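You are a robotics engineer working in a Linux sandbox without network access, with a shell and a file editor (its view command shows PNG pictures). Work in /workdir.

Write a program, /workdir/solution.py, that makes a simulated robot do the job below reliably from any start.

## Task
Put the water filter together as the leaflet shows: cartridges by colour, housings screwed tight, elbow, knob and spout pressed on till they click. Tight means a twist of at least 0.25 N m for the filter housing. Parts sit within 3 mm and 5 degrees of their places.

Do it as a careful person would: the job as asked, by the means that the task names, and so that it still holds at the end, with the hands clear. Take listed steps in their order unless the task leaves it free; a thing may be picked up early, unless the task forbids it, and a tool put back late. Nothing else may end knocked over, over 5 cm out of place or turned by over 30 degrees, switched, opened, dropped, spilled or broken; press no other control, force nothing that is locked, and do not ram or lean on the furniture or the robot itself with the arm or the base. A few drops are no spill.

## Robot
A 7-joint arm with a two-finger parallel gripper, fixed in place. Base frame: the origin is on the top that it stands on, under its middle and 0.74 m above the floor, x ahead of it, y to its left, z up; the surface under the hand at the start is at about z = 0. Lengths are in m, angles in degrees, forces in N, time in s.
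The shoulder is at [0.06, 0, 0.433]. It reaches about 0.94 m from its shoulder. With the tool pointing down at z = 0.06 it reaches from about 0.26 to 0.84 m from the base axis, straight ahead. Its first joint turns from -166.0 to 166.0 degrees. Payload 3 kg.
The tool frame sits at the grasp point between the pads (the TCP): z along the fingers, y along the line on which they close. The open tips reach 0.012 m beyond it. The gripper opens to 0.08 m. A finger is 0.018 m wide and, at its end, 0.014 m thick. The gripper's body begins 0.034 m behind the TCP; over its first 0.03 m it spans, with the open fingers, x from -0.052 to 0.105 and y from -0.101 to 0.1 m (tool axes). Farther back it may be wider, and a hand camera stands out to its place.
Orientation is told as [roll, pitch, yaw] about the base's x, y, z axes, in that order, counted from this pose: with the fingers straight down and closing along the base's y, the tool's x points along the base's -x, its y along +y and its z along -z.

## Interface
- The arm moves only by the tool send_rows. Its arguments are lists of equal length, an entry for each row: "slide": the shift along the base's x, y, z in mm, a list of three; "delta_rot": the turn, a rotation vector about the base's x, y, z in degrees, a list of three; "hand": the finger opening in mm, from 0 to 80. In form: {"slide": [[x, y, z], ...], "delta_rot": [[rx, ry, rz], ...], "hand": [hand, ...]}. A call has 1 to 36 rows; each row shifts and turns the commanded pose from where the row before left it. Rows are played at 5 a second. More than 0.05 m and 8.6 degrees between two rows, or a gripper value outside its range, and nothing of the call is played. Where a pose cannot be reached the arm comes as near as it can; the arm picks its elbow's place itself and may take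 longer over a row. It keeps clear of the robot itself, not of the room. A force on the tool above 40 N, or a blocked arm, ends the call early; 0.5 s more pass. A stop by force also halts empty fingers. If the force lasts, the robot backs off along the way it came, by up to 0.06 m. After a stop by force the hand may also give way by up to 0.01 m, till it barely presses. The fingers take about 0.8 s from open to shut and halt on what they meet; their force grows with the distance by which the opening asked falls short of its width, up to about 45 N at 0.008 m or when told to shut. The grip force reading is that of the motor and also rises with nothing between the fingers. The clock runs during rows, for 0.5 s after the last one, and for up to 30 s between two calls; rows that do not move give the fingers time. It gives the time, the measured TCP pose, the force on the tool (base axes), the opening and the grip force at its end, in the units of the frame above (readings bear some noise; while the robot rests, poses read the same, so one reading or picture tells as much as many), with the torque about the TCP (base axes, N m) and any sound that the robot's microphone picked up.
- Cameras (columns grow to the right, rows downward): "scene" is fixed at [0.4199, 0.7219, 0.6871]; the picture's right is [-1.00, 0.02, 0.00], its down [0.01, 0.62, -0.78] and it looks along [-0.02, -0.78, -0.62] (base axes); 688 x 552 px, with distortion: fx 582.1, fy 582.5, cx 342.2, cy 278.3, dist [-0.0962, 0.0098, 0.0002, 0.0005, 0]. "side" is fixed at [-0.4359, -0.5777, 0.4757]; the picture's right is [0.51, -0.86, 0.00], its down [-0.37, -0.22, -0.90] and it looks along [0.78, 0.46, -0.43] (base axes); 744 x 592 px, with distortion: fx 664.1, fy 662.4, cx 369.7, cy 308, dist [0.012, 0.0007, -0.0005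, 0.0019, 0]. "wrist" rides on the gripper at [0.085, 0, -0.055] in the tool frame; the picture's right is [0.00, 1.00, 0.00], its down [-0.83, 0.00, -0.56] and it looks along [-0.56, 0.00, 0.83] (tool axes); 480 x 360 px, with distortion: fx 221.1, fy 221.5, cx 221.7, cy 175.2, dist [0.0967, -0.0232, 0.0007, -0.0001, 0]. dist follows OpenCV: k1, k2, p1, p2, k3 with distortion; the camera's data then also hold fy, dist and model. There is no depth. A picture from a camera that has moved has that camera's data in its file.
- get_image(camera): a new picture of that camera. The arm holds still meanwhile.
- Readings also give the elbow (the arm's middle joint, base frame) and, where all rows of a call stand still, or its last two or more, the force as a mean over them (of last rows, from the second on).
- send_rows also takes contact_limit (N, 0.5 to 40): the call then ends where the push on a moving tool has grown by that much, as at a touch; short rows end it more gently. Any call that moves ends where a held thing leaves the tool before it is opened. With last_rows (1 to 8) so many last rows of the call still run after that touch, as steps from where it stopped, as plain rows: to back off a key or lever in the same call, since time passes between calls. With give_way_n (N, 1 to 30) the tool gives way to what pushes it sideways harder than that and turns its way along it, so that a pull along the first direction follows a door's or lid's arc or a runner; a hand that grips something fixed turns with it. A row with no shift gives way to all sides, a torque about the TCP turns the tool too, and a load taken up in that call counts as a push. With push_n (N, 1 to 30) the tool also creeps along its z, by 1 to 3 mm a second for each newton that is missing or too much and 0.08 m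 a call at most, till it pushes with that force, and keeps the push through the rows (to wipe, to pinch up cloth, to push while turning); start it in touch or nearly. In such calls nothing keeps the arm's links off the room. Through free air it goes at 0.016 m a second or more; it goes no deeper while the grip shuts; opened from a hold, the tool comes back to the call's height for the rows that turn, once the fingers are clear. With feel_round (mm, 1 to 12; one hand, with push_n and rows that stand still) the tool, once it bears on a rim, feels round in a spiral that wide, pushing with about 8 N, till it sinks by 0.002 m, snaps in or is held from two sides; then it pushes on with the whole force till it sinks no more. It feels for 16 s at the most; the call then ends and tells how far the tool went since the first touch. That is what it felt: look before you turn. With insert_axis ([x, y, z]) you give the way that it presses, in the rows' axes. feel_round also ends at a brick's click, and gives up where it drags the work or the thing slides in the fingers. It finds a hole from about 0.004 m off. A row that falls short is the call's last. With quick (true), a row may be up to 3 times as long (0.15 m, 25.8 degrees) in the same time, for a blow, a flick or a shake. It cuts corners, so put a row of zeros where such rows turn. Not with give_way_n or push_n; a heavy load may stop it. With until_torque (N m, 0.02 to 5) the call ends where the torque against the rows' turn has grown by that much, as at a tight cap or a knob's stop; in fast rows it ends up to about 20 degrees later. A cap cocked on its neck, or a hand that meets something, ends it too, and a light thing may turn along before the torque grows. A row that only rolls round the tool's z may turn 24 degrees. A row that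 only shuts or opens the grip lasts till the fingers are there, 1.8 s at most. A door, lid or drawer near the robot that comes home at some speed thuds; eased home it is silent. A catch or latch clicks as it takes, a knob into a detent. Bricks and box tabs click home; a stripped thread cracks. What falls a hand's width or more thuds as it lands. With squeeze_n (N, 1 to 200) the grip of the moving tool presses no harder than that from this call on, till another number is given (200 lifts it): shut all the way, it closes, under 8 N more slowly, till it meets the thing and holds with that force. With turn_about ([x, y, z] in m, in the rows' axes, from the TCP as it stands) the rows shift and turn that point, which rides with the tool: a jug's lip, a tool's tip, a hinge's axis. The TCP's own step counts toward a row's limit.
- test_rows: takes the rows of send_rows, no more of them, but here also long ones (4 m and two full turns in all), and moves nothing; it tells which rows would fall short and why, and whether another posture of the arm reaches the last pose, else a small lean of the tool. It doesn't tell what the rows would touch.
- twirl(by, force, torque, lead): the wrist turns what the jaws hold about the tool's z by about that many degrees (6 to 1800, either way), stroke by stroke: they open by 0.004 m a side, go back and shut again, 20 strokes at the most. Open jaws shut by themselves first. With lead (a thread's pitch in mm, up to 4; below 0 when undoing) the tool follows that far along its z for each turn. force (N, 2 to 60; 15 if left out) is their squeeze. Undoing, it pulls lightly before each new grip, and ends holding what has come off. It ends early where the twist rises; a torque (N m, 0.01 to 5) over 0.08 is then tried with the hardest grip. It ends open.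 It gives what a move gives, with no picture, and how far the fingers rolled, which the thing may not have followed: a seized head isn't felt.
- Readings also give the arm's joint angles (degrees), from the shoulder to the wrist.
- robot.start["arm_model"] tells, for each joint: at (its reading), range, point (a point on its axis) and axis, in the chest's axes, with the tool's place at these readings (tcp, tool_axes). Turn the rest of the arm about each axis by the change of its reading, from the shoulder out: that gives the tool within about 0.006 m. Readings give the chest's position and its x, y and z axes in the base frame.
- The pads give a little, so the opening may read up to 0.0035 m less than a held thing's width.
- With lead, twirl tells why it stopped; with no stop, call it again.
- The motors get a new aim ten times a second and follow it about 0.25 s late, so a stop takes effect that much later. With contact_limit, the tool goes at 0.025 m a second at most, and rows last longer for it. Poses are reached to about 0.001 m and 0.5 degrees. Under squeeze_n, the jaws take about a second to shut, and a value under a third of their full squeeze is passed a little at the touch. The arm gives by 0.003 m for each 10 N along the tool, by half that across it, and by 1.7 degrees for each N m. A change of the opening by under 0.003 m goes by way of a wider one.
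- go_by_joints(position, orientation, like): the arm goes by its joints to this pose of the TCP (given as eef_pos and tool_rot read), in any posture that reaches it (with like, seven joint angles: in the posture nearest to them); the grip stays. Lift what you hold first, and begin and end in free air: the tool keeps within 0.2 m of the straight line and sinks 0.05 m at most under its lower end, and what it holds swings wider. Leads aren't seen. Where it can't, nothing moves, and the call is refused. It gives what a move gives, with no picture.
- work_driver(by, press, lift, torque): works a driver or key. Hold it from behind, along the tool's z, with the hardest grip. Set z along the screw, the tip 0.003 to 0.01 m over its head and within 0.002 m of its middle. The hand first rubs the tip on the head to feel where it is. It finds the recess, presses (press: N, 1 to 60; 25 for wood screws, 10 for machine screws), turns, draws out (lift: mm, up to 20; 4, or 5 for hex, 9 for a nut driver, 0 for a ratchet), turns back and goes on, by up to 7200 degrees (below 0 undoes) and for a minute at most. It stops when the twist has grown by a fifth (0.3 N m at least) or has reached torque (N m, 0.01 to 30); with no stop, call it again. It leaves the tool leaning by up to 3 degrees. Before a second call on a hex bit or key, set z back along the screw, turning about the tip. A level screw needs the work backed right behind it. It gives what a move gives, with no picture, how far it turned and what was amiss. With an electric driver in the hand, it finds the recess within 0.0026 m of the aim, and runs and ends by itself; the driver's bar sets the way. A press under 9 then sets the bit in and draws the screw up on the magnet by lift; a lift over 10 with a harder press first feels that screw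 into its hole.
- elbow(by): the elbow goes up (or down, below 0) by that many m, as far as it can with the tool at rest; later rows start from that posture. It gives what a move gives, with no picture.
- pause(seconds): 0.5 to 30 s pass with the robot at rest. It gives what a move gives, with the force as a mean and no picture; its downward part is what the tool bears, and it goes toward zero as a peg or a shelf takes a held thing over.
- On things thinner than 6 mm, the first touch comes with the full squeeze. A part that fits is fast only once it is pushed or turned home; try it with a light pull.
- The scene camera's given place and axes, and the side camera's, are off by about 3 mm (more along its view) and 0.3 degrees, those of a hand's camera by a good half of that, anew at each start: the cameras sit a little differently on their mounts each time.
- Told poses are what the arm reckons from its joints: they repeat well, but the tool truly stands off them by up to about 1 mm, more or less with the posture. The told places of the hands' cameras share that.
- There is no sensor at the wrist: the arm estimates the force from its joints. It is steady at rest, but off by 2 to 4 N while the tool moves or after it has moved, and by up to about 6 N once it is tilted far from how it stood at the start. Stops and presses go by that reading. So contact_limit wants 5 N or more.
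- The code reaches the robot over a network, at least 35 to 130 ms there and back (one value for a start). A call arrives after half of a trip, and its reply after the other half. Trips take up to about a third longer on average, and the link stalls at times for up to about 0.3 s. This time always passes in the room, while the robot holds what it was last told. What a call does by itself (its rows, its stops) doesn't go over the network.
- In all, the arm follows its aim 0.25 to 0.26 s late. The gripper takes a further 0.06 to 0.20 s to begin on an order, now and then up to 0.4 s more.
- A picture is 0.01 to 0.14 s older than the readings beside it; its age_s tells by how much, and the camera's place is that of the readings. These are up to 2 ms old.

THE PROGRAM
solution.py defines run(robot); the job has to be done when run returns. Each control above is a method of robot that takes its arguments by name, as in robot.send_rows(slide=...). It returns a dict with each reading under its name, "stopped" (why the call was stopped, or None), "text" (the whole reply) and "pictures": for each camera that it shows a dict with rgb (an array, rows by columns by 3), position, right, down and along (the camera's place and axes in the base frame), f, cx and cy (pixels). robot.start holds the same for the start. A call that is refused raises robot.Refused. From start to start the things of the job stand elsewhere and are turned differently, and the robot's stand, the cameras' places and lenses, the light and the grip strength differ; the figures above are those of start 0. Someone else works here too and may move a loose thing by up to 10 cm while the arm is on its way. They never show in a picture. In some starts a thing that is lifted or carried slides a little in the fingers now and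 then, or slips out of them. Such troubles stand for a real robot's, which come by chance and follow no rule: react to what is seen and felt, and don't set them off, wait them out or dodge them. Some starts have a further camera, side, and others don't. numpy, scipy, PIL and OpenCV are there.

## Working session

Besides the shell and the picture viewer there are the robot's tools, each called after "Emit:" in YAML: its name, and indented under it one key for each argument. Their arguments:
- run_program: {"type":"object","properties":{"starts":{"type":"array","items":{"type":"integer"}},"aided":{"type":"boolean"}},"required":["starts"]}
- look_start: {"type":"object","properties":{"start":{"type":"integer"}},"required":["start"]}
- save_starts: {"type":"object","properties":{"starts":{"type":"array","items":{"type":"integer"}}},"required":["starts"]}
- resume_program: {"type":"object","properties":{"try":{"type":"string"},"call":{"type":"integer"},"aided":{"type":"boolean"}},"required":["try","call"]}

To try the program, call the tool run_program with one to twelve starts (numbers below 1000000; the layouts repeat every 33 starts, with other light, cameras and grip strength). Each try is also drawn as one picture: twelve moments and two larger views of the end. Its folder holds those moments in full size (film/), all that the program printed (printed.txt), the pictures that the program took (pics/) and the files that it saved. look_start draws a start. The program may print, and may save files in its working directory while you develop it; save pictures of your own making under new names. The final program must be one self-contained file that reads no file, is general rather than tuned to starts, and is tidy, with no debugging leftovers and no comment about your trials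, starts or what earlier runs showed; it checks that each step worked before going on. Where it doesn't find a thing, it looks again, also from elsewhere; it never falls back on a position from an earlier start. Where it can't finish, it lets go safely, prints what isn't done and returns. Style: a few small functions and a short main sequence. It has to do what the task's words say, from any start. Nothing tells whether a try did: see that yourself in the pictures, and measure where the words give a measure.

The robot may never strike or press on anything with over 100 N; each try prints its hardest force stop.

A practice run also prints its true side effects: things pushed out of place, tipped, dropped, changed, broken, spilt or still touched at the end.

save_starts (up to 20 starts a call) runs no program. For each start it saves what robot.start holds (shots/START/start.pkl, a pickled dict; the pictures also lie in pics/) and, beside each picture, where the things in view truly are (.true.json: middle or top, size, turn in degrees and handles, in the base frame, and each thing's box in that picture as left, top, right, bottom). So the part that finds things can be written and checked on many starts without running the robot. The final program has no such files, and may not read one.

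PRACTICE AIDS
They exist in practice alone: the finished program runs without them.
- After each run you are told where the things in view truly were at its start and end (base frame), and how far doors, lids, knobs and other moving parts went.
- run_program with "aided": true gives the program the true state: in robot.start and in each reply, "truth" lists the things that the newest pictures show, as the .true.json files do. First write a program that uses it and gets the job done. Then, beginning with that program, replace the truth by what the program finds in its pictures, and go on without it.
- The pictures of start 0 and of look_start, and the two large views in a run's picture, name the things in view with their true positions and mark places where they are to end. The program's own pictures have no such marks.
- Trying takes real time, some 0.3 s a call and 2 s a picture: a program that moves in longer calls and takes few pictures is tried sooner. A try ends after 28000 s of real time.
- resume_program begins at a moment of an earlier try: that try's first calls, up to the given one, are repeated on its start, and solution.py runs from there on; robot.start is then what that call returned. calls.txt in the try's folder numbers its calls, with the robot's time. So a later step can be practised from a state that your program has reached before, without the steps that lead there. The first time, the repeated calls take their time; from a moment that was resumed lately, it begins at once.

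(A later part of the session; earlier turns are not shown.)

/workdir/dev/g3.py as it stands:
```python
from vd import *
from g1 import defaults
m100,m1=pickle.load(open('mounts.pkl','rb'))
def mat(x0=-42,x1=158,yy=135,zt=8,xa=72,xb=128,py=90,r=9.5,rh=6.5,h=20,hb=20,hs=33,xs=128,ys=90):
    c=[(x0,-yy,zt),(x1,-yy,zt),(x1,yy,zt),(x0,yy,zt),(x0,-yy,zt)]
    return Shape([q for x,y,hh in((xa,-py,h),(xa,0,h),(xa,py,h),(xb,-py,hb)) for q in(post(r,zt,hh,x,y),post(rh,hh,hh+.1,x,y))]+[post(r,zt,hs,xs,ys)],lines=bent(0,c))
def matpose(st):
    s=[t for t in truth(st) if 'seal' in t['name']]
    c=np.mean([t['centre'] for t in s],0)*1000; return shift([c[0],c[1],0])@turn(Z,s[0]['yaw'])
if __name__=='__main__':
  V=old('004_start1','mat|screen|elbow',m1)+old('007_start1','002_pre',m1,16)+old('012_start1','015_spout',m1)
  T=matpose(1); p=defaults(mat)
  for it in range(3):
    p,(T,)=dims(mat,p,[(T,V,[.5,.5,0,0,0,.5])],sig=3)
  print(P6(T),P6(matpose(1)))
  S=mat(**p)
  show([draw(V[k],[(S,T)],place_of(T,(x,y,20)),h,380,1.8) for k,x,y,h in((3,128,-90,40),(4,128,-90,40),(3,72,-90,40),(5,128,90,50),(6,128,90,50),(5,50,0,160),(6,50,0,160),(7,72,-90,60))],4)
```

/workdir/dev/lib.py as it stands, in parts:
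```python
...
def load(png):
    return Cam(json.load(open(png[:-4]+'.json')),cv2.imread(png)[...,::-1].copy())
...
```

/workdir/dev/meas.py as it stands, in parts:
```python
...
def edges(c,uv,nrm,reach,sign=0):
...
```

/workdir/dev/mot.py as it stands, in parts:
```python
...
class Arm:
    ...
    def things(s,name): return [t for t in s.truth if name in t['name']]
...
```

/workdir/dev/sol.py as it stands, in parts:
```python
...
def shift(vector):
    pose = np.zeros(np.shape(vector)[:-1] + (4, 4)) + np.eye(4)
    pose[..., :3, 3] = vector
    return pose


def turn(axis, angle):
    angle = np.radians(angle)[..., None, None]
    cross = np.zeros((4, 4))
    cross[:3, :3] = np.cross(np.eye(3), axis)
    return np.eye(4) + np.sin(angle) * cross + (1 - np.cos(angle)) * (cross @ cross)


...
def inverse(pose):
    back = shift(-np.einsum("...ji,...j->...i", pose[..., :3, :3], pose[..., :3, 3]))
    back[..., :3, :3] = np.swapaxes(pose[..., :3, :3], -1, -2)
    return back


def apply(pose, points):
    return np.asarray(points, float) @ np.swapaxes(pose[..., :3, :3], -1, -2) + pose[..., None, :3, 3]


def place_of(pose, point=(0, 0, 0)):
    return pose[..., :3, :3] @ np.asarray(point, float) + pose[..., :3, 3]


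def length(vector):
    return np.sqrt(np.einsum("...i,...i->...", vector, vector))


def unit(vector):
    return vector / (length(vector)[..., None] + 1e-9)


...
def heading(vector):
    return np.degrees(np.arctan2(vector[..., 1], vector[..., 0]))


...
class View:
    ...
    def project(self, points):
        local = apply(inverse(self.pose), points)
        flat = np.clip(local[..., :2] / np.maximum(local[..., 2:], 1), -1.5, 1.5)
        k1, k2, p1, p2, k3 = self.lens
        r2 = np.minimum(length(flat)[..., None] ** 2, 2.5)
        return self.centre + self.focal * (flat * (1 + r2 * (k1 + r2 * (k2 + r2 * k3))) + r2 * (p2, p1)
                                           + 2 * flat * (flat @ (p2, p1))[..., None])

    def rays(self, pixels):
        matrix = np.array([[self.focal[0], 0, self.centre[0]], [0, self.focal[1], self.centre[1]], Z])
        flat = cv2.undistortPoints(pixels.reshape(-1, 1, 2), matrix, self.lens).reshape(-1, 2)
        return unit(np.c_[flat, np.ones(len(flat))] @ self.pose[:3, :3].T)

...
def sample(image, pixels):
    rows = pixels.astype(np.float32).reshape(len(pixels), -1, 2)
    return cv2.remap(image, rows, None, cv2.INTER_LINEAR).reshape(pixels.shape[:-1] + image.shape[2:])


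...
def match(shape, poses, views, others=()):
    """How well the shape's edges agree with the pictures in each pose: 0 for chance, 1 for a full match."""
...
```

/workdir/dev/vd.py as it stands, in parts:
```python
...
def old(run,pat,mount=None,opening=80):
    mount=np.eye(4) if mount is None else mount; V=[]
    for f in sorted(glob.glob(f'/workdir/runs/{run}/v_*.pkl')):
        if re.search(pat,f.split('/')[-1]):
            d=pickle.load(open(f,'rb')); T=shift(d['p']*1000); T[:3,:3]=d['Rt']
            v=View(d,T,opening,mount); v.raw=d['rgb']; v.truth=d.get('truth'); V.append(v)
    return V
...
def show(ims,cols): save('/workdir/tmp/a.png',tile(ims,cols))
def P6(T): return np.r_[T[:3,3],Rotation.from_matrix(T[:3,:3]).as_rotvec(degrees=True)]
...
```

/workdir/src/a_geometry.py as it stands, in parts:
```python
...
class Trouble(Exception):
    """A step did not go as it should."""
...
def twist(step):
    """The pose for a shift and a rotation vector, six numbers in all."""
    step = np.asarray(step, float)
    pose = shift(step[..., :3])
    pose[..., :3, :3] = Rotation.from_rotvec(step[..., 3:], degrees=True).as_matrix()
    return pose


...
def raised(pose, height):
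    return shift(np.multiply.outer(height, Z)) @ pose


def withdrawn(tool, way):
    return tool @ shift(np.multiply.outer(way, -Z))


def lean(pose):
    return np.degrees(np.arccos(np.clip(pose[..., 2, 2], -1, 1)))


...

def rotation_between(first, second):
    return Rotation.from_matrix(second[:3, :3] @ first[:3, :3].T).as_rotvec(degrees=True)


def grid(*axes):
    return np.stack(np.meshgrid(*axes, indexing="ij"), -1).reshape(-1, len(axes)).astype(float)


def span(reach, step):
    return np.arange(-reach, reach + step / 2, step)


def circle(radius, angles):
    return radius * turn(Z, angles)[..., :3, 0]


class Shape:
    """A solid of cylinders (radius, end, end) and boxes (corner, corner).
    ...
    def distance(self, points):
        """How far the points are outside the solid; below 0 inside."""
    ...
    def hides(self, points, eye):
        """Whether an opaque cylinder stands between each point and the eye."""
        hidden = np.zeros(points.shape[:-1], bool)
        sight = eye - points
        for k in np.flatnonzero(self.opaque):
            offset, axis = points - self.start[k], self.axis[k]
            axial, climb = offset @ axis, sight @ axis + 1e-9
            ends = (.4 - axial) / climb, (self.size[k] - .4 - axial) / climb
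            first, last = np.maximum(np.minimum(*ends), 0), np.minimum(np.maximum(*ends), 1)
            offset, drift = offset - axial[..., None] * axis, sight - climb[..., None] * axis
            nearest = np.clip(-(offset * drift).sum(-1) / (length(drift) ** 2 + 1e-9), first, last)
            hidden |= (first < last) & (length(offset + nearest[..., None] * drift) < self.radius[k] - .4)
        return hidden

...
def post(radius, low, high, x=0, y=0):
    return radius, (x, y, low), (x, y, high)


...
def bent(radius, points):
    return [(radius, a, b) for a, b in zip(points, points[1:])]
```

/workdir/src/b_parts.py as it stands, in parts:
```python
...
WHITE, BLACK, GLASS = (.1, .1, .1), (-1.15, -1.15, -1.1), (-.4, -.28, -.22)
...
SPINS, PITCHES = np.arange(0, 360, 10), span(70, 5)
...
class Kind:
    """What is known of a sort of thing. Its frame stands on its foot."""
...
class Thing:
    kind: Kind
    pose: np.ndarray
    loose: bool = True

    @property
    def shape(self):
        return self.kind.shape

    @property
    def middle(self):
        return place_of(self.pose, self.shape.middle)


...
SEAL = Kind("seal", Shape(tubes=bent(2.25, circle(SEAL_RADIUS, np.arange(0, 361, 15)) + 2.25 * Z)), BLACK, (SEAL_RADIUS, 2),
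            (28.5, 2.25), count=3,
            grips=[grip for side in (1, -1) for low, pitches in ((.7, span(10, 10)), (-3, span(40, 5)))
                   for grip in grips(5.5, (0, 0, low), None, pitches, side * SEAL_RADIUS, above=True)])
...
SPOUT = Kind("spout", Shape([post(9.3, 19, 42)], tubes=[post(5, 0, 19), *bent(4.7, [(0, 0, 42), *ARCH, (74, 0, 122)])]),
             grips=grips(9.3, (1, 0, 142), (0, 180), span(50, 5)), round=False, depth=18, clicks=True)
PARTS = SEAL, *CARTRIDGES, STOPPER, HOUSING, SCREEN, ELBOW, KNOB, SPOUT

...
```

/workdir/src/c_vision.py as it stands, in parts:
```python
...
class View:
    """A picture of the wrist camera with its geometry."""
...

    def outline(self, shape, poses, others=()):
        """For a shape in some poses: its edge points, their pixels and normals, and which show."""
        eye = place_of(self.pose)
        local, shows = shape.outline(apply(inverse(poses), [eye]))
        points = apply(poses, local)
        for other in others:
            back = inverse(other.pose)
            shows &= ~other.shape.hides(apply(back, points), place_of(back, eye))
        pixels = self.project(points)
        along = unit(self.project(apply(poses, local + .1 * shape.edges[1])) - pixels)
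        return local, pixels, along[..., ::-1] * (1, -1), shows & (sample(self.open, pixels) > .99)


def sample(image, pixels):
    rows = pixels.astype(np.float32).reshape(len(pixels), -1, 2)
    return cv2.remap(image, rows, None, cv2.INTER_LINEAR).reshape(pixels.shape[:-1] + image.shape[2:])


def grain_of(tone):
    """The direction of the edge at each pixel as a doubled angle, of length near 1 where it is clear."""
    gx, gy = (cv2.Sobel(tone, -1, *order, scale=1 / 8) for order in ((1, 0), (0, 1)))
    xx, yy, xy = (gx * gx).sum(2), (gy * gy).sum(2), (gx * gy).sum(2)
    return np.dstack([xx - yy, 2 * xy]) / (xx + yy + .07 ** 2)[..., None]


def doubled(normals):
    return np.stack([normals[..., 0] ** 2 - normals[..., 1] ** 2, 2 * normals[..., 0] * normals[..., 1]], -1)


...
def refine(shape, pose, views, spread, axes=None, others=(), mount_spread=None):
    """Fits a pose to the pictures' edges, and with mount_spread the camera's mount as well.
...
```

View /workdir/tmp/a.png

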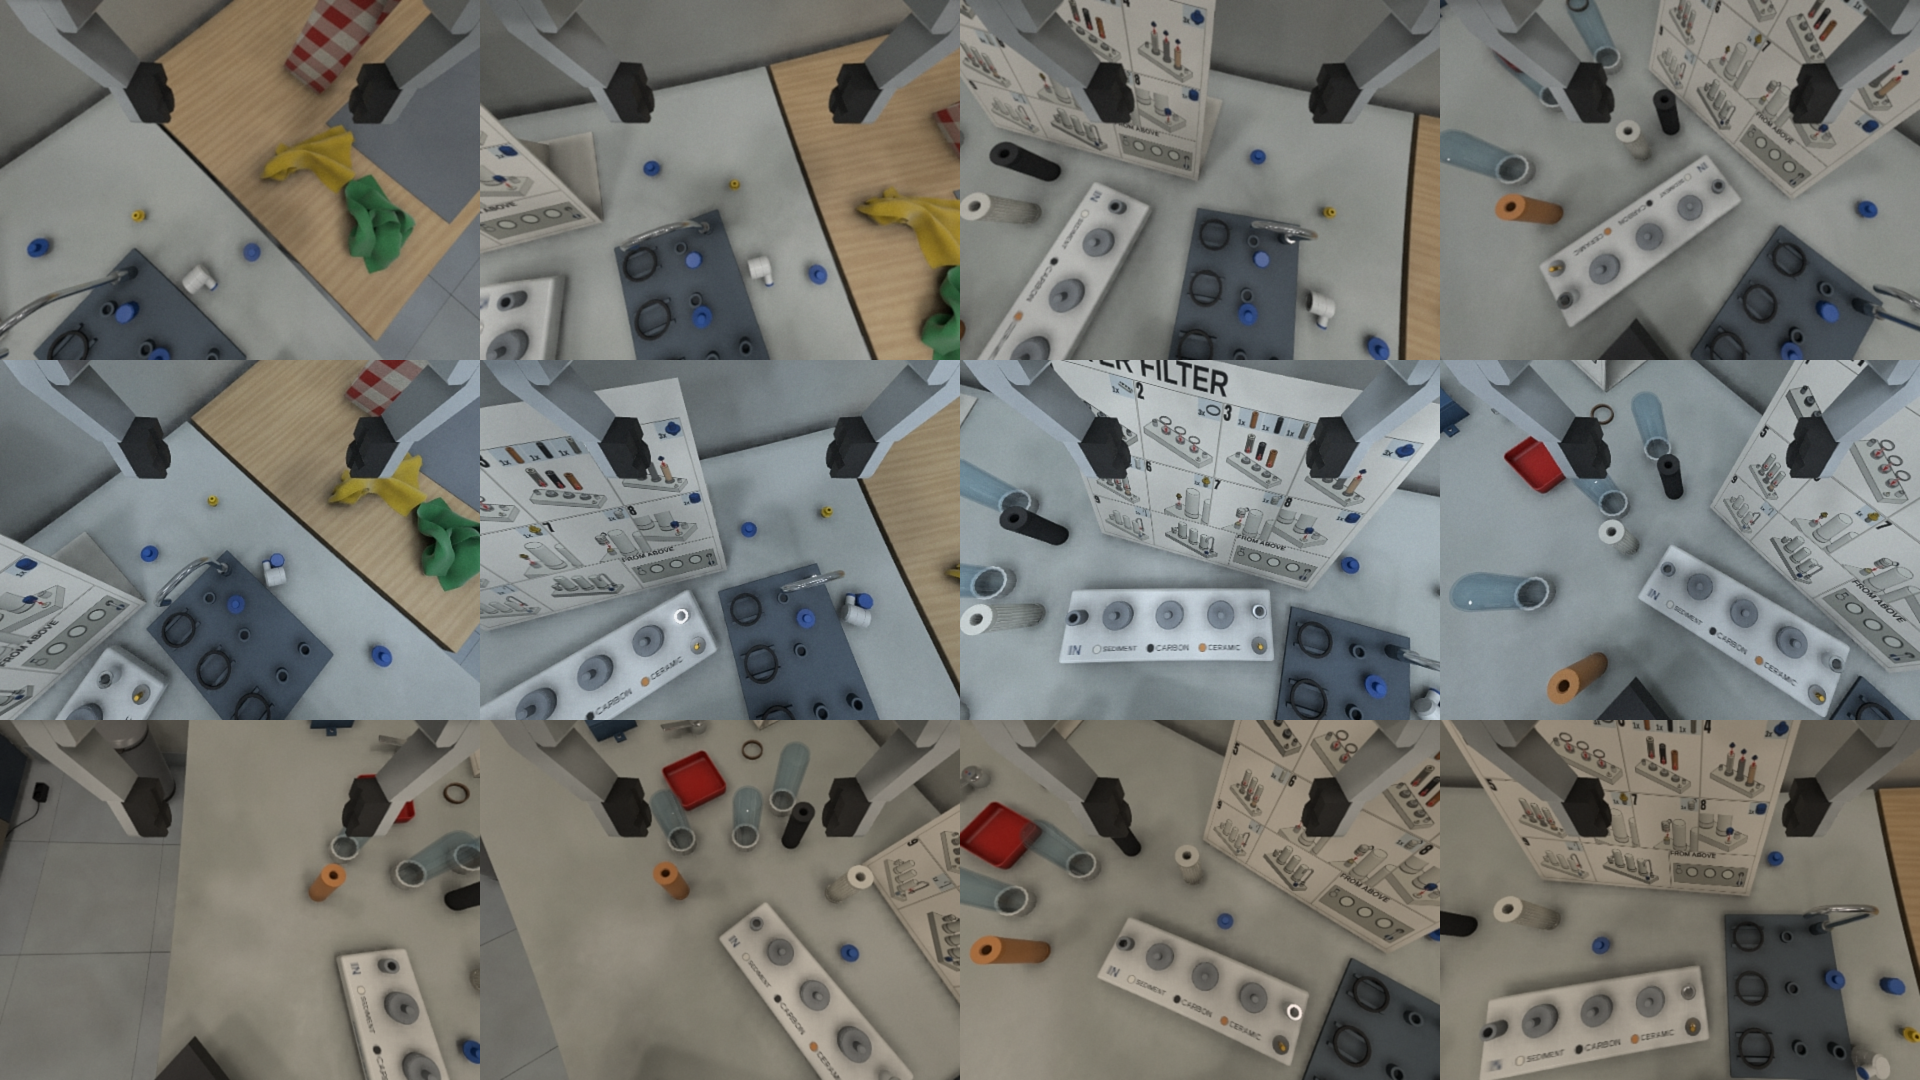

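```bash
cd /workdir/dev; cat > l1.py <<'E'
from vd import *
from g3 import matpose
import time
def landmarks(views):
    sift=cv2.SIFT_create(contrastThreshold=.02); found=[]
    for view in views:
        keys,d=sift.detectAndCompute(view.rgb.mean(2).astype(np.uint8),(view.open>.5).astype(np.uint8))
        found.append((place_of(view.pose),view.rays(np.array([k.pt for k in keys])),d))
    P=[]
    for (e1,r1,d1),(e2,r2,d2) in zip(found,found[1:]):
        ms=cv2.BFMatcher(crossCheck=True).match(d1,d2)
        a,b=r1[[m.queryIdx for m in ms]],r2[[m.trainIdx for m in ms]]
        n=np.cross(a,b); miss=np.abs(unit(n)@(e2-e1)); t=(np.cross(e2-e1,b)*n).sum(1)/(length(n)**2+1e-9)
        P.append((e1+a*t[:,None])[(miss<3)&(t>0)])
    return np.vstack(P)
ims=[]
for st in(0,2,9,10,14,16,20,26,29,32):
    V=old(f'014_start{st}','survey'); t=time.time(); P=landmarks(V); P=P[(P[:,2]>20)&(P[:,2]<400)]
    best=max(((np.abs(P@n-p@n)<4).sum(),yaw,tilt,p@n) for yaw in range(0,360,2) for tilt in range(16,41,4) for n in [(turn(Z,yaw)@turn(Y,tilt))[:3,0]] for p in P[::12])
    n=(turn(Z,best[1])@turn(Y,best[2]))[:3,0]; d=best[3]
    for it in range(3):
        Q=P[np.abs(P@n-d)<4]; n2=np.linalg.svd(Q-Q.mean(0))[2][2]; n=n2*np.sign(n2@n); d=Q.mean(0)@n
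    F=turn(Z,heading(n))@shift([d/length(n[:2]),0,0])@turn(Y,np.degrees(np.arcsin(-n[2]))); L=apply(inverse(F),Q); M=matpose(st); F=F@shift([0,np.median(L[:,1]),0]); L=apply(inverse(F),Q)
    print(st,len(P),len(Q),'lean %.1f'%np.degrees(np.arcsin(-n[2])),'in mat',P6(inverse(M)@F)[:2],'%.1f'%(heading((inverse(M)@F)[:3,0])),np.percentile(L[:,1],[0,2,98,100]).round(),np.percentile(L[:,2],[0,98,100]).round())
    if st in(0,9,26,32):
        y,z=np.meshgrid(np.arange(300,-300,-1.5),np.arange(400,-50,-1.5)); G=apply(F,np.stack([0*y,y,z],-1)); acc=[]
        for v in V:
            px=v.project(G); acc.append(np.where(sample(v.open,px)[...,None]>.5,sample(v.rgb,px),np.nan))
        ims.append(np.nan_to_num(np.nanmedian(acc,0)*1.4).clip(0,255).astype(np.uint8))
        y,x=np.meshgrid(np.arange(600,-600,-3),np.arange(-900,300,4)); G=apply(M,np.stack([y*1.,-x*.75,0*y],-1)); acc=[]
        y,x=np.meshgrid(np.arange(-800,400,3),np.arange(600,-300,-3)); G=apply(M,np.stack([y*1.,x,0*y],-1))
        for v in V:
            px=v.project(G); acc.append(np.where(sample(v.open,px)[...,None]>.5,sample(v.rgb,px),np.nan))
        ims.append(np.nan_to_num(np.nanmedian(acc,0)*1.4).clip(0,255).astype(np.uint8))
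show(ims,4)
E
python3 l1.py 2>&1 | grep -v -i "warn\|nanmed"
```

```text
0 314 185 lean 30.4 in mat [-221.76  150.49] 93.8 [-179. -175.  195.  212.] [ 28. 239. 246.]
2 292 174 lean 30.3 in mat [-156.94  185.13] 85.2 [-505. -129.  238.  242.] [ 26. 221. 245.]
9 316 203 lean 29.9 in mat [-174.89  204.47] 88.7 [-194. -176.  181.  200.] [ 26. 239. 270.]
10 336 151 lean 29.9 in mat [-276.45  262.68] 88.7 [-189. -186.  161.  185.] [ 23. 222. 232.]
14 215 83 lean 29.2 in mat [-284.36  208.09] 83.9 [-223. -211.  163.  175.] [ 34. 181. 205.]
16 274 143 lean 29.7 in mat [-161.28  206.38] 79.2 [-179. -158.  184.  222.] [ 24. 229. 236.]
20 336 152 lean 30.1 in mat [-236.99  278.83] 86.0 [-216. -197.  149.  178.] [ 24. 225. 232.]
26 143 51 lean 29.6 in mat [-258.38  188.58] 90.8 [-208. -208.  155.  168.] [ 29. 134. 139.]
29 161 46 lean 29.4 in mat [-290.1  211.3] 95.3 [-255. -220.  119.  165.] [ 34. 140. 144.]
32 385 226 lean 30.1 in mat [-219.23  170.77] 88.4 [-212. -175.  182.  201.] [ 22. 235. 273.]
```

View /workdir/tmp/a.png

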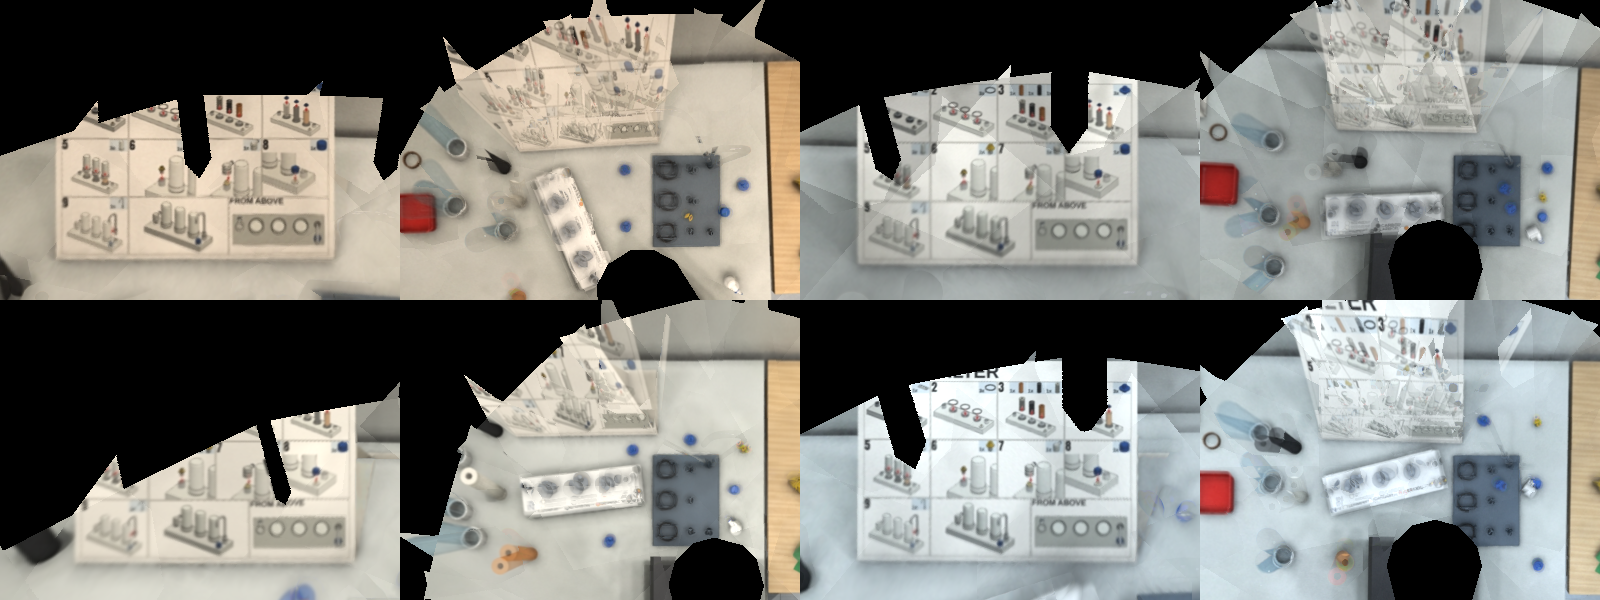

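```bash
cd /workdir && wc -l src/* && cat src/d_finding.py | sed -n 1,140p
```

```text
  178 src/a_geometry.py
  102 src/b_parts.py
  127 src/c_vision.py
  119 src/d_finding.py
  526 total


# ----------------------------------------------------------------- finding

def off_colour(tone, colour):
    miss = tone - colour
    return length(miss - .7 * miss.mean(-1, keepdims=True))


def likeness(kind, poses, views, others=()):
    """The match of the edges, less what the colour is off."""
    score = match(kind.shape, poses, views, others)
    if kind.colour is None:
        return score
    radius, height = kind.patch
    points = apply(poses, circle(radius, np.arange(0, 360, 60)) + height * Z)
    miss, count = 1e-3, 1e-3
    for view in views:
        pixels = view.project(points)
        shows = sample(view.open, pixels)
        miss += (np.clip(off_colour(sample(view.tone, pixels), kind.colour) - .3, 0, .5) * shows).sum(-1)
        count += shows.sum(-1)
    return score - miss / count


def ring_cue(radius):
    offsets = grid(*[span(2 * round(radius / 2) + 4, 2)] * 2)
    weights = np.exp(-((length(offsets) - radius) / 1.8) ** 2)
    kernel = (doubled(unit(offsets)) * weights[:, None] / weights.sum()).reshape(round(len(offsets) ** .5), -1, 2)

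    def cue(tone, shows):
        grain = grain_of(tone) * shows[..., None]
        return sum(cv2.filter2D(grain[..., k], -1, kernel[..., k].T) for k in (0, 1))
    return cue


def blob_cue(colour, radius):
    def cue(tone, shows):
        tint = tone.mean(2) if colour == WHITE else -np.minimum(off_colour(tone, colour), .8)
        inner, outer = (cv2.GaussianBlur(tint * shows, (0, 0), radius * k) / (cv2.GaussianBlur(shows, (0, 0), radius * k) + .01)
                        for k in (.25, .7))
        return (inner - outer) * shows
    return cue


def sites(cue, views, middle, reach, level, count):
    """The places round the middle, at that level, where the cue is strongest."""
    axis = span(reach, 2)
    points = (grid(axis, axis, [level]) + middle * (1, 1, 0)).reshape(len(axis), -1, 3)
    total, seen = 0, .5
    for view in views:
        pixels = view.project(points)
        shows = sample(view.open, pixels)
        total, seen = total + cue(sample(view.tone, pixels), shows), seen + shows
    strength = total / seen
    peaks = (strength == ndimage.maximum_filter(strength, 9)) & (strength > .04)
    return points[peaks][np.argsort(-strength[peaks])[:count]] * (1, 1, 0)


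def resting(kind, attitudes, floors):
    """Poses on these floors, with the middle of the colour above the origin."""
    rims = np.vstack([kind.shape.outline(1e4 * eye)[0] for eye in (X, Y)])
    poses = attitudes @ shift(-kind.patch[1] * Z)
    return np.concatenate([raised(poses, floor - apply(poses, rims)[..., 2].min(1)) for floor in floors])


def climb(kind, poses, views, spread, others=()):
    """The best pose to be found near any of these, and its likeness."""
    dice = np.random.default_rng(0)
    for scale in (1, .6, .35):
        best = poses[np.argsort(-likeness(kind, poses, views))[:12]]
        axes = shift(place_of(best, kind.shape.middle)).repeat(25, 0)
        poses = np.concatenate([best, axes @ twist(dice.normal(0, scale, (len(axes), 6)) * spread) @ inverse(axes) @ best.repeat(25, 0)])
    pose = refine(kind.shape, poses[likeness(kind, poses, views, others).argmax()], views, spread, others=others)
    return likeness(kind, pose[None], views, others)[0], pose


def facing(views, point):
    return [view for view in views if sample(view.open, view.project([point]))[0] > .5]


def rests(kind, floors, fallen):
    """The poses in which a part may stand, and if fallen also lie, over the origin."""
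    yaws = turn(Z, SPINS)
    attitudes = [yaws[:1] if kind.round else yaws]
    attitudes += [yaws @ turn(Y, tip) @ turn(Z, roll) for roll, tip in kind.tumbles if fallen]
    return resting(kind, np.concatenate(attitudes), floors)


def settle(kind, poses, views, others=()):
    """As climb, for a part that most likely rests squarely but may lean on something."""
    score, pose = climb(kind, poses, views, (2.5, 2.5, 0, 0, 0, 5), others)
    if score > .15 and not kind.ring:
        leaning = climb(kind, pose[None], views, (2, 2, 3, 10, 10, 5), others)
        if leaning[0] > score + .06:
            return leaning
    return score, pose


def sightings(kind, views, middle, reach, fallen=False, others=()):
    """Pairs of a likeness and a pose where a part of this kind may be."""
    guesses, count = [], kind.count + 3
    for floor in ((16, 0, 8) if kind is SEAL else (0, 8))[:3 if fallen else 1] if kind.ring else ():
        radius, height = kind.ring
        guesses += [(site, shift([floor * Z])) for site in sites(ring_cue(radius), views, middle, reach, floor + height, count)]
    if kind.tumbles and (fallen or not kind.ring):
        offsets = shift(grid(*[span(kind.shape.bound / 6, 4)] * 2, [0]))
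        poses = (offsets[:, None] @ rests(kind, (0, 8), True)).reshape(-1, 4, 4)
        cue = blob_cue(kind.colour, kind.patch[0] + 7)
        guesses += [(site, poses) for site in sites(cue, views, middle, reach, 20, count + 1)]
    return [settle(kind, shift(site) @ poses, facing(views, site + 20 * Z), others)
            for site, poses in guesses if facing(views, site + 20 * Z)]


def turned_about(kind, places, offsets, views):
    """The best pose of a large thing that has one of the offsets at one of the places."""
    poses = (turn(Z, np.arange(0, 360, 3))[:, None] @ shift(-np.array(offsets))).reshape(-1, 4, 4)
    return max((climb(kind, shift(place) @ poses, facing(views, place), (2, 2, 0, 0, 0, 1))
                for place in places if facing(views, place)), key=lambda found: found[0], default=(0, None))
```

```bash
cd /workdir && python3 - <<'E'
s=open('src/a_geometry.py').read()
s=s.replace('''        """Whether an opaque cylinder stands between each point and the eye."""
        hidden = np.zeros(points.shape[:-1], bool)
        sight = eye - points
''','''        """Whether something opaque stands between each point and the eye."""
        hidden = np.zeros(points.shape[:-1], bool)
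        sight = eye - points
        for low, high in self.boxes[(self.boxes[:, 1] - self.boxes[:, 0]).min(1) > 10]:
            ends = (low + 2 - points) / (sight + 1e-9), (high - 2 - points) / (sight + 1e-9)
            hidden |= np.maximum(np.minimum(*ends).max(-1), 0) < np.minimum(np.maximum(*ends).min(-1), 1)
''')
open('src/a_geometry.py','w').write(s)

s=open('src/b_parts.py').read()
s=s.replace('''PARTS = SEAL,''','''LEAFLET = Kind("leaflet", Shape(lines=bent(0, [(0, -210, 200), (0, -210, 0), (0, 210, 0), (0, 210, 200)]),
                                boxes=[((0, -212, -20), (130, 212, 302))]))
WALL = Kind("wall", Shape(lines=bent(0, [(x, 0, 0) for x in span(600, 200)]), boxes=[((-2000, 0, -50), (2000, 300, 2000))]))
STAND = Kind("stand", Shape([post(110, 0, 70), post(35, 100, 1200, -160, 170)], boxes=[((-200, -125, 70), (150, 220, 100))]))
COLUMN = Kind("robot", Shape([post(80, 100, 330, 60), post(125, 330, 520, 60)], boxes=[((-95, -95, 100), (60, 95, 240))]))
PARTS = SEAL,''')
s=s.replace('''    pose: np.ndarray
    loose: bool = True
''','''    pose: np.ndarray
    likeness: float = 0
''')
open('src/b_parts.py','w').write(s)

s=open('src/c_vision.py').read()
s=s.replace('''        eye = place_of(self.pose)
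        local, shows = shape.outline(apply(inverse(poses), [eye]))
        points = apply(poses, local)
        for other in others:
            back = inverse(other.pose)
            shows &= ~other.shape.hides(apply(back, points), place_of(back, eye))
        pixels = self.project(points)
        along = unit(self.project(apply(poses, local + .1 * shape.edges[1])) - pixels)
        return local, pixels, along[..., ::-1] * (1, -1), shows & (sample(self.open, pixels) > .99)
''','''        local, shows = shape.outline(apply(inverse(poses), [place_of(self.pose)]))
        pixels, clear = self.sees(apply(poses, local), others)
        along = unit(self.project(apply(poses, local + .1 * shape.edges[1])) - pixels)
        return local, pixels, along[..., ::-1] * (1, -1), shows & clear
''')
s=s.replace('''    def outline(self, shape, poses, others=()):''','''    def sees(self, points, others=()):
        """The pixels of the points, and which of them are in sight."""
        pixels = self.project(points)
        shows = sample(self.open, pixels) > .99
        shows[shows] = ~hidden(np.asarray(points)[shows], place_of(self.pose), others)
        return pixels, shows

    def outline(self, shape, poses, others=()):''')
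s=s.replace('''def sample(image, pixels):''','''def hidden(points, eyes, things):
    return np.any([thing.shape.hides(apply(inverse(thing.pose), points), apply(inverse(thing.pose), np.atleast_2d(eyes)))
                   for thing in things], 0)


def sample(image, pixels):''')
open('src/c_vision.py','w').write(s)
E
cat > src/d_finding.py <<'E'


# ----------------------------------------------------------------- finding

def facing(views, point, others=(), count=4):
    """The nearest of the views that have the point in sight."""
    seeing = [view for view in views if view.sees([point], others)[1][0]]
    return sorted(seeing, key=lambda view: length(place_of(view.pose) - point))[:count]


def off_colour(tone, colour):
    miss = tone - colour
    return length(miss - .7 * miss.mean(-1, keepdims=True))


def likeness(kind, poses, views, others=()):
    """The match of the edges, less what the colour is off."""
    score = match(kind.shape, poses, views, others)
    if kind.colour is None:
        return score
    radius, height = kind.patch
    points = apply(poses, circle(radius, np.arange(0, 360, 60)) + height * Z)
    miss, count = 1e-3, 1e-3
    for view in views:
        pixels, shows = view.sees(points, others)
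        miss += (np.clip(off_colour(sample(view.tone, pixels), kind.colour) - .3, 0, .5) * shows).sum(-1)
        count += shows.sum(-1)
    return score - miss / count


def ring_cue(radius):
    offsets = grid(*[span(2 * round(radius / 2) + 4, 2)] * 2)
    weights = np.exp(-((length(offsets) - radius) / 1.8) ** 2)
    kernel = (doubled(unit(offsets)) * weights[:, None] / weights.sum()).reshape(round(len(offsets) ** .5), -1, 2)

    def cue(tone, shows):
        grain = grain_of(tone) * shows[..., None]
        return sum(cv2.filter2D(grain[..., k], -1, kernel[..., k].T) for k in (0, 1))
    return cue


def blob_cue(colour, radius):
    def cue(tone, shows):
        tint = tone.mean(2) if colour == WHITE else -np.minimum(off_colour(tone, colour), .8)
        ground = cv2.morphologyEx(np.where(shows, tint, 9), cv2.MORPH_OPEN, np.ones((radius + 9, radius + 9)))
        return cv2.GaussianBlur(np.maximum(tint - ground, 0) * shows, (0, 0), radius / 4)
    return cue


def sites(cue, views, region, level, count, others=()):
    """The places in the region (middle, reach), at that level, where the cue is strongest."""
    middle, reach = region
    axis = span(reach, 2)
    points = (grid(axis, axis, [level]) + middle * (1, 1, 0)).reshape(len(axis), -1, 3)
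    total, seen = 0, .5
    for view in views:
        pixels, shows = view.sees(points, others)
        total, seen = total + cue(sample(view.tone, pixels), shows), seen + shows
    strength = total / seen
    peaks = (strength == ndimage.maximum_filter(strength, 9)) & (strength > .03)
    return points[peaks][np.argsort(-strength[peaks])[:count]] * (1, 1, 0)


def climb(kind, poses, views, spread, others=()):
    """The thing that fits the pictures best near any of these poses."""
    dice = np.random.default_rng(0)
    for scale in (1, .6, .35):
        best = poses[np.argsort(-likeness(kind, poses, views))[:12]].repeat(25, 0)
        axes = shift(place_of(best, kind.shape.middle))
        tried = axes @ twist(dice.normal(0, scale, (len(best), 6)) * spread) @ inverse(axes) @ best
        poses = np.concatenate([best[::25], tried])
    pose = refine(kind.shape, poses[likeness(kind, poses, views, others).argmax()], views, spread, others=others)
    return Thing(kind, pose, likeness(kind, pose[None], views, others)[0])


def best_of(things):
    return max(things, key=lambda thing: thing.likeness, default=None)


def rests(kind):
    """The poses in which a part may stand or lie on the table or the mat, round the origin."""
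    yaws = turn(Z, SPINS)
    poses = np.concatenate([yaws[:1] if kind.round else yaws] + [yaws @ turn(Y, tip) @ turn(Z, roll) for roll, tip in kind.tumbles])
    poses = poses @ shift(-kind.patch[1] * Z)
    rims = np.vstack([kind.shape.outline(1e4 * eye)[0] for eye in (X, Y)])
    poses = raised(poses, -apply(poses, rims)[..., 2].min(1))
    offsets = span(4 * round(kind.shape.bound / 28), 4)
    return (shift(grid(offsets, offsets, (0, 8)))[:, None] @ poses).reshape(-1, 4, 4)


def settle(kind, poses, views, others=()):
    """As climb, for a part that most likely rests squarely but may lean on something."""
    square = climb(kind, poses, views, (2.5, 2.5, 0, 0, 0, 5), others)
    if square.likeness > .15 and not kind.ring:
        leaning = climb(kind, square.pose[None], views, (2, 2, 3, 10, 10, 5), others)
        if leaning.likeness > square.likeness + .06:
            return leaning
    return square


def sightings(kind, views, region, others, fallen=False):
    """Things of this kind that the views may show in the region."""
    guesses, count = [], kind.count + (5 if region[1] > 300 else 2)
    if kind.ring:
        radius, height = kind.ring
        for floor in (0, 8, 16) if fallen else (16 * (kind is SEAL),):
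            guesses += [(site + floor * Z, shift([floor * Z]))
                        for site in sites(ring_cue(radius), views, region, floor + height, count, others)]
    if kind.tumbles and (fallen or not kind.ring):
        poses = rests(kind)
        guesses += [(site, poses) for site in sites(blob_cue(kind.colour, kind.patch[0] + 7), views, region, 20, count, others)]
    return [settle(kind, shift(site * (1, 1, 0)) @ poses, seeing, others)
            for site, poses in guesses if (seeing := facing(views, site + 25 * Z, others))]


def turned_about(kind, places, offsets, views):
    """A large thing that has one of the offsets at one of the places."""
    poses = (turn(Z, np.arange(0, 360, 3))[:, None] @ shift(-np.array(offsets))).reshape(-1, 4, 4)
    return best_of(climb(kind, shift(place * (1, 1, 0)) @ poses, seeing, (2, 2, 0, 0, 0, 1))
                   for place in places if (seeing := facing(views, place)))


def landmarks(views):
    """Points in space that one view and the next both show."""
    sift, found, points = cv2.SIFT_create(contrastThreshold=.02), [], []
    for view in views:
        keys, looks = sift.detectAndCompute(view.rgb.mean(2).astype(np.uint8), view.open.astype(np.uint8))
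        if keys:
            found.append((place_of(view.pose), view.rays(np.array([key.pt for key in keys])), looks))
    for (eye, rays, looks), (next_eye, next_rays, next_looks) in zip(found, found[1:]):
        for pair in cv2.BFMatcher(crossCheck=True).match(looks, next_looks):
            ray, next_ray = rays[pair.queryIdx], next_rays[pair.trainIdx]
            normal = np.cross(ray, next_ray)
            way = np.cross(next_eye - eye, next_ray) @ normal / (normal @ normal + 1e-9)
            if way > 0 and abs(unit(normal) @ (next_eye - eye)) < 3:
                points.append(eye + way * ray)
    return np.reshape(points, (-1, 3))


def find_leaflet(views):
    """The plane, leaning back by 30 degrees, that holds most of the landmarks above the table."""
    points = landmarks(views)
    points = points[(points[:, 2] > 20) & (points[:, 2] < 300)]
    if len(points) < 20:
        return None
    frames = turn(Z, np.arange(360)) @ turn(Y, 30)
    local = apply(inverse(frames), points)
    members = np.abs(local[:, ::3, None, 0] - local[:, None, :, 0]) < 4
    frame, anchor = np.unravel_index(members.sum(2).argmax(), members.shape[:2])
    middle = place_of(frames[frame], np.median(local[frame][members[frame, anchor]], 0))
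    foot = middle - frames[frame, :3, 2] * middle[2] / frames[frame, 2, 2]
    return climb(LEAFLET, shift(foot) @ frames[frame] @ shift(np.outer(span(90, 2), Y)), views, (1.5, 1.5, 0, 0, 0, .5))


def find_wall(views, mat, others):
    """The wall rises from the table's far edge, which runs along the mat."""
    poses = (mat.pose @ shift(np.outer(np.arange(250, 700, 2), Y))[:, None] @ turn(Z, span(2, .5))).reshape(-1, 4, 4)
    scores = match(WALL.shape, poses, views, others)
    return Thing(WALL, poses[np.argmax(scores > .8 * scores.max())], scores.max())


def find_spout(views, mat, others):
    poses = mat.pose @ shift(SPOUT_HOLDER) @ turn(Z, np.arange(0, 360, 5)) @ turn(Y, 3)
    seeing = [view for view in views if view.sees(apply(poses[0], [(0, 0, 40), (0, 0, 150)]))[1].any()]
    pose = refine(SPOUT.shape, poses[match(SPOUT.shape, poses, seeing, others).argmax()], seeing, (1, 1, .5, 1.5, 1.5, 3),
                  mat.pose @ shift(SPOUT_HOLDER), others)
    return Thing(SPOUT, pose, match(SPOUT.shape, pose[None], seeing, others)[0])
E
sed -i 's/^SPOUT_ON_MAT = .*/SPOUT_HOLDER = 128.1, 105.2, 13.5/' src/b_parts.py
cat > src/e_reach.py <<'E'


# ---------------------------------------------------------------- reaching

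SHOULDER, UPPER_ARM, FOREARM, WRIST = np.array([(60, 0, 433), (82.5, 0, 316), (-82.5, 0, 384), (88, 0, -207)])
LOWEST, HIGHEST = np.array([(-164, -99, -164, 32, -164, -33, -209), (164, 99, 164, 174, 164, 179, 119)])
CAMERA = shift((85, 0, -55)) @ turn(Y, -34)
BLOCKED = 100       # costs from here on mean that it can't be done

# Balls (x, y, z, radius) that fill a finger, the rest of the hand and the forearm.
FINGER_BALLS = np.array([(x, y, 12.3, 0) for x in (-9, 9) for y in (0, 13)]
                        + [(-2, 7, 4.5, 7), (2, 7, 4.5, 7), (0, 9.5, -8, 9), (0, 16, -23, 10)])
HAND_BALLS = np.array([(0, y, -56, 23) for y in span(82, 20.5)] + [(0, y, -92, 33) for y in span(70, 28)]
                      + [(x, y, z, 14) for x in (80, 95) for y in (-5, 5) for z in (-58, -76)]
                      + [(50, 0, -72, 18), (-42, 0, -57, 16), (-42, 0, -75, 16), (-62, 0, -127, 30), (0, 0, -148, 54), (0, 0, -205, 60)])
ARM_BALLS = np.array([(0, 0, 0, 80), (-82, 0, 100, 70), (-82, 0, 200, 75), (-82, 0, 300, 85), (-82, 0, 384, 85)])


def finger_balls(opening):
    return np.vstack([(FINGER_BALLS + (0, opening / 2, 0, 0)) * (1, side, 1, 1) for side in (1, -1)])


def forearm_and_tool(joints):
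    q = np.moveaxis(joints, -1, 0)
    forearm = shift(SHOULDER) @ turn(Z, q[0]) @ turn(Y, q[1]) @ turn(Z, q[2]) @ shift(UPPER_ARM) @ turn(Y, q[3])
    wrist = forearm @ shift(FOREARM) @ turn(Z, q[4]) @ turn(Y, q[5] - 180)
    return forearm, wrist @ shift(WRIST) @ turn(Z, -q[6]) @ turn(Y, 180)


def joints_for(tool, roll):
    """The joint angles that reach a pose with the last joint at roll; nan where there are none."""
    wrist = tool @ turn(Y, 180) @ turn(Z, roll) @ shift(-WRIST)
    way = -place_of(inverse(wrist), SHOULDER)
    upper, fore = length(UPPER_ARM), length(FOREARM)
    with np.errstate(invalid="ignore"):
        bend = np.degrees(np.arccos((length(way) ** 2 - upper ** 2 - fore ** 2) / (2 * upper * fore))
                          + np.arcsin(UPPER_ARM[0] / upper) - np.arcsin(FOREARM[0] / fore))
        bent_way = place_of(turn(Y, -bend), UPPER_ARM) + FOREARM
        nod = np.degrees(np.arctan2(-way[..., 0], way[..., 2]) - np.arccos(bent_way[..., 2] / length(way[..., ::2])))
    swing = heading((turn(Y, nod)[..., :3, :3] @ way[..., None])[..., 0] * bent_way[..., :1] * (1, -1, 1))
    shoulder = wrist @ turn(Y, -nod) @ turn(Z, -swing) @ turn(Y, -bend)
    side = np.where(shoulder[..., 2, :1] > 0, -1, 1)
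    return np.stack(np.broadcast_arrays(heading(side * shoulder[..., :3, 2]), side[..., 0] * lean(shoulder),
                                        heading(side * shoulder[..., 2, :2] * (-1, 1)), bend, swing, (nod + 270) % 360 - 90, roll), -1)


def postures(tools):
    """For each row of tool poses: the least strain with which the arm passes them, and its joint angles."""
    joints = joints_for(tools[:, None], np.arange(LOWEST[6] + 4, HIGHEST[6], 6.)[:, None])
    margin = np.minimum(joints - LOWEST, HIGHEST - joints)
    strain = (np.where(margin > 1.5, 3 * np.exp(-np.abs(margin) / 5), BLOCKED).sum(-1)
              + np.nan_to_num((joints[..., 2] / 60) ** 2 + (joints[..., 4] / 70) ** 2)).max(-1)
    return strain.min(1), joints[np.arange(len(tools)), strain.argmin(1)]


def gaps(poses, balls, things):
    """How far each of the balls, carried in each of the poses, stays from the table and the things."""
    centres = apply(poses, balls[:, :3])
    radii = np.broadcast_to(balls[:, 3], centres.shape[:-1])
    gap = centres[..., 2] - radii
    for thing in things:
        near = length(centres - thing.middle) < thing.shape.bound + radii + 40
        gap[near] = np.minimum(gap[near], thing.shape.distance(apply(inverse(thing.pose), centres[near])) - radii[near])
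    return gap


def crowding(poses, balls, things, least, comfort):
    gap = gaps(poses, balls, things).min(-1)
    return np.where(gap < least, BLOCKED - gap, 4 * np.exp((least - np.maximum(gap, least)) / comfort))


def carried(held, shape):
    return np.c_[apply(held, shape.balls[:, :3]), shape.balls[:, 3]]


def way_in(tools):
    """The open hand comes and goes along its fingers."""
    return withdrawn(tools[..., None, :, :], [0, 12, 30, 55, 85])


def way_out(tools, rise):
    """With a part, the hand first rises and then backs away."""
    return withdrawn(raised(tools[..., None, :, :], [rise / 2, rise, rise, rise]), [0, 0, 35, 70])


def effort(tools, opening, rise, things):
    """The cost of working at each pose, and the joint angles where the way in and the way out end."""
    tools, cost = tools.reshape(-1, 4, 4), np.full(tools.shape[:-2], 2. * BLOCKED)
    ends = np.zeros((len(tools), 2, 7))
    come, leave = way_in(tools), way_out(tools, rise)
    crowd = crowding(come, finger_balls(opening), things, .3, 2).max(1) / 2
    free = np.flatnonzero(crowd < BLOCKED / 3)
    crowd = crowd[free] + crowding(np.concatenate([come, leave], 1)[free], HAND_BALLS, things, 3, 8).max(1)
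    free, crowd = free[crowd < BLOCKED / 3], crowd[crowd < BLOCKED / 3]
    strain, joints = postures(np.stack([come[free, -1], leave[free, -1], tools[free]], 1))
    arm = crowding(forearm_and_tool(np.nan_to_num(joints))[0], ARM_BALLS, [t for t in things if t.kind is not COLUMN], 3, 15)
    cost.flat[free] = crowd + strain + arm.max(1) + ((180 - lean(tools[free])) / 45) ** 2
    ends[free] = joints[:, :2]
    return cost, ends.reshape(cost.shape + (2, 7))


def heights_over(joints):
    """Postures above this one, with the tool turned alike, and last the folded arm."""
    lifts = np.array([(0, -a, 0, -b, 0, a + b, 0) for a in (0, 10, 22, 40) for b in (0, 14, 32)])
    folded = heading(place_of(forearm_and_tool(joints)[1]) - SHOULDER), -25, 0, 135, 0, 70, joints[6]
    return np.vstack([joints, np.clip(joints + lifts[1:], LOWEST + 8, HIGHEST - 8), folded])


def leg_costs(starts, ends, balls, things):
    """The cost of going straight by the joints from each start to each end."""
    change = ends - starts[:, None]
    size = np.abs(change * (1, 1, 1, 1, .6, .6, .3)).max(-1)
    shares = np.linspace(0, 1, 2 + int(size.max() / 3))[1:]
    forearms, tools = forearm_and_tool(starts[:, None, None] + change[:, :, None] * shares[:, None])
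    crowd = (crowding(tools, balls, things, 4, 14)
             + crowding(forearms, ARM_BALLS, [t for t in things if t.kind is not COLUMN], 2, 14))
    return (size > 0) * (.3 + size / 60 + 3 * crowd.max(-1) + crowd.mean(-1) * size / 8)


def route(start, goal, balls, things):
    """The postures to pass on the way to the goal."""
    ups, downs = heights_over(start), heights_over(goal)
    cost = (leg_costs(start[None], ups, balls, things).T + leg_costs(ups, downs, balls, things)
            + leg_costs(downs, goal[None], balls, things).T)
    up, down = np.unravel_index(cost.argmin(), cost.shape)
    if cost[up, down] > 2 * BLOCKED:
        raise Trouble("there is no free way for the arm")
    return ups[up], downs[down], goal
E
cat > src/f_arm.py <<'E'


# ------------------------------------------------------------------ moving

class Arm:
    """The robot's controls in mm, with its latest readings."""

    def __init__(self, robot):
        self.robot, self.opening, self.mount = robot, 80, np.eye(4)
        self.read(robot.start)

    def read(self, reply):
        self.tool = shift(np.array(reply["eef_pos"]) * 1000)
        self.tool[:3, :3] = Rotation.from_euler("xyz", reply["tool_rot"], degrees=True).as_matrix() * (-1, 1, -1)
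        self.joints, self.width = np.array(reply["joint angles"]), reply["gripper_width"] * 1000
        self.push, self.stopped, self.text = reply["contact_force"][2], reply["stopped"], reply["text"]

    def call(self, control, **arguments):
        try:
            self.read(getattr(self.robot, control)(**arguments))
        except self.robot.Refused as refusal:
            raise Trouble(f"{control} was refused: {refusal}") from None

    def as_rows(self, steps):
        steps = np.array(steps, float)
        return dict(slide=steps[:, :3].tolist(), delta_rot=steps[:, 3:].tolist(), hand=[float(self.opening)] * len(steps))

    def grip(self, opening):
        self.opening = min(opening, 80)
        self.call("send_rows", **self.as_rows(np.zeros((1, 6))))

    def nudge(self, vector):
        self.call("send_rows", **self.as_rows([(*vector, 0, 0, 0)]))

    def slide(self, goal, pace=20, **limits):
        """Goes straight to the goal, by the pace in each row."""
        way = difference(self.tool, goal)
        count = int(np.clip(np.ceil(max(length(way[:3]) / pace, length(way[3:]) / 6)), 1, 36))
        self.call("send_rows", **self.as_rows([way / count] * count), **limits)

    def glide(self, goal, pace=20, **limits):
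        """As slide, where nothing should be in the way."""
        self.slide(goal, pace, **limits)
        if length(difference(self.tool, goal)[:3]) > 4:
            raise Trouble(f"the hand fell short: {self.stopped}")

    def can_pass(self, poses):
        steps = [difference(a, b) for a, b in zip([self.tool, *poses], poses)]
        return "every row is in reach" in self.robot.test_rows(**self.as_rows(steps))["text"]

    def hop(self, goal):
        """Goes straight by the joints, in stages short enough for the robot to accept."""
        count = int(np.ceil((np.abs(goal - self.joints) * (1, 1, 1, 1, 1, 1, .3)).max() / 50 - .02))
        for joints in np.linspace(self.joints, goal, count + 1)[1:]:
            tool = forearm_and_tool(joints)[1]
            angles = Rotation.from_matrix(tool[:3, :3] * (-1, 1, -1)).as_euler("xyz", degrees=True)
            self.call("go_by_joints", position=(place_of(tool) / 1000).tolist(), orientation=angles.tolist(), like=joints.tolist())
            if self.stopped:
                raise Trouble(f"the arm was stopped: {self.stopped}")

    def view(self):
        return View(self.robot.get_image(camera="wrist")["pictures"]["wrist"], self.tool, self.width, self.mount)
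E
python3 - <<'E'
s=open('/workdir/src/a_geometry.py').read()
s=s.replace('''def rotation_between(first, second):
    return Rotation.from_matrix(second[:3, :3] @ first[:3, :3].T).as_rotvec(degrees=True)
''','''def difference(first, second):
    """The shift and the rotation vector that lead from one pose to another."""
    rotation = Rotation.from_matrix(second[:3, :3] @ first[:3, :3].T)
    return np.r_[place_of(second) - place_of(first), rotation.as_rotvec(degrees=True)]
''')
open('/workdir/src/a_geometry.py','w').write(s)
E
cd dev; python3 - <<'E'
from vd import *
import time
s=pickle.load(open('../shots/0/start.pkl','rb')); q=np.array(s['joint angles']); T=forearm_and_tool(q)[1]; print(P6(T),s['eef_pos'])
print(q,joints_for(T,q[6]))
rng=np.random.default_rng(0); Q=rng.uniform([-100,-60,-80,50,-80,0,-200],[100,80,80,170,80,150,110],(1000,7)); T=forearm_and_tool(Q)[1]
J=joints_for(T,Q[:,6]); print((np.abs(J-Q).max(1)<.01).mean()); t=time.time(); st,jj=postures(np.stack([T,T,T],1)); print(time.time()-t,np.percentile(st,[5,50,95]))
E
```

```text
[ 460.84 -152.28  352.89    0.15  179.99   -0.03] [0.4608, -0.1519, 0.3526]
[ 13.2 -17.  -34.1 146.6 -12.7  48.3 -11.1] [ 13.2 -17.  -34.1 146.6 -12.7  48.3 -11.1]
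1.0
0.2678954601287842 [0.02 0.44 1.79]
```

```bash
cd /workdir && df -h . | tail -1; du -sh runs; ls runs/014_start0/pics | head; cat runs/014_start0/pics/*1_wrist.json | head -c 700; echo; head -5 runs/014_start0/calls.txt | cut -c1-200; grep -h "twirl" runs/013_start133/calls.txt | cut -c1-200
```

```text
/dev/vda        252G  2.1G   80G   3% /
510M	runs
000_scene.json
000_scene.png
000_side.json
000_side.png
000_wrist.json
000_wrist.png
006_wrist.json
006_wrist.png
008_wrist.json
008_wrist.png

1 1.0 s send_rows
2 2.8 s go_by_joints
3 4.7 s go_by_joints
4 6.4 s go_by_joints
5 6.4 s get_image
15 94.4 s twirl
16 106.3 s twirl
18 119.3 s twirl
20 133.3 s twirl
22 138.9 s twirl
24 151.0 s twirlcat: 'runs/014_start0/pics/*1_wrist.json': No such file or directory
```

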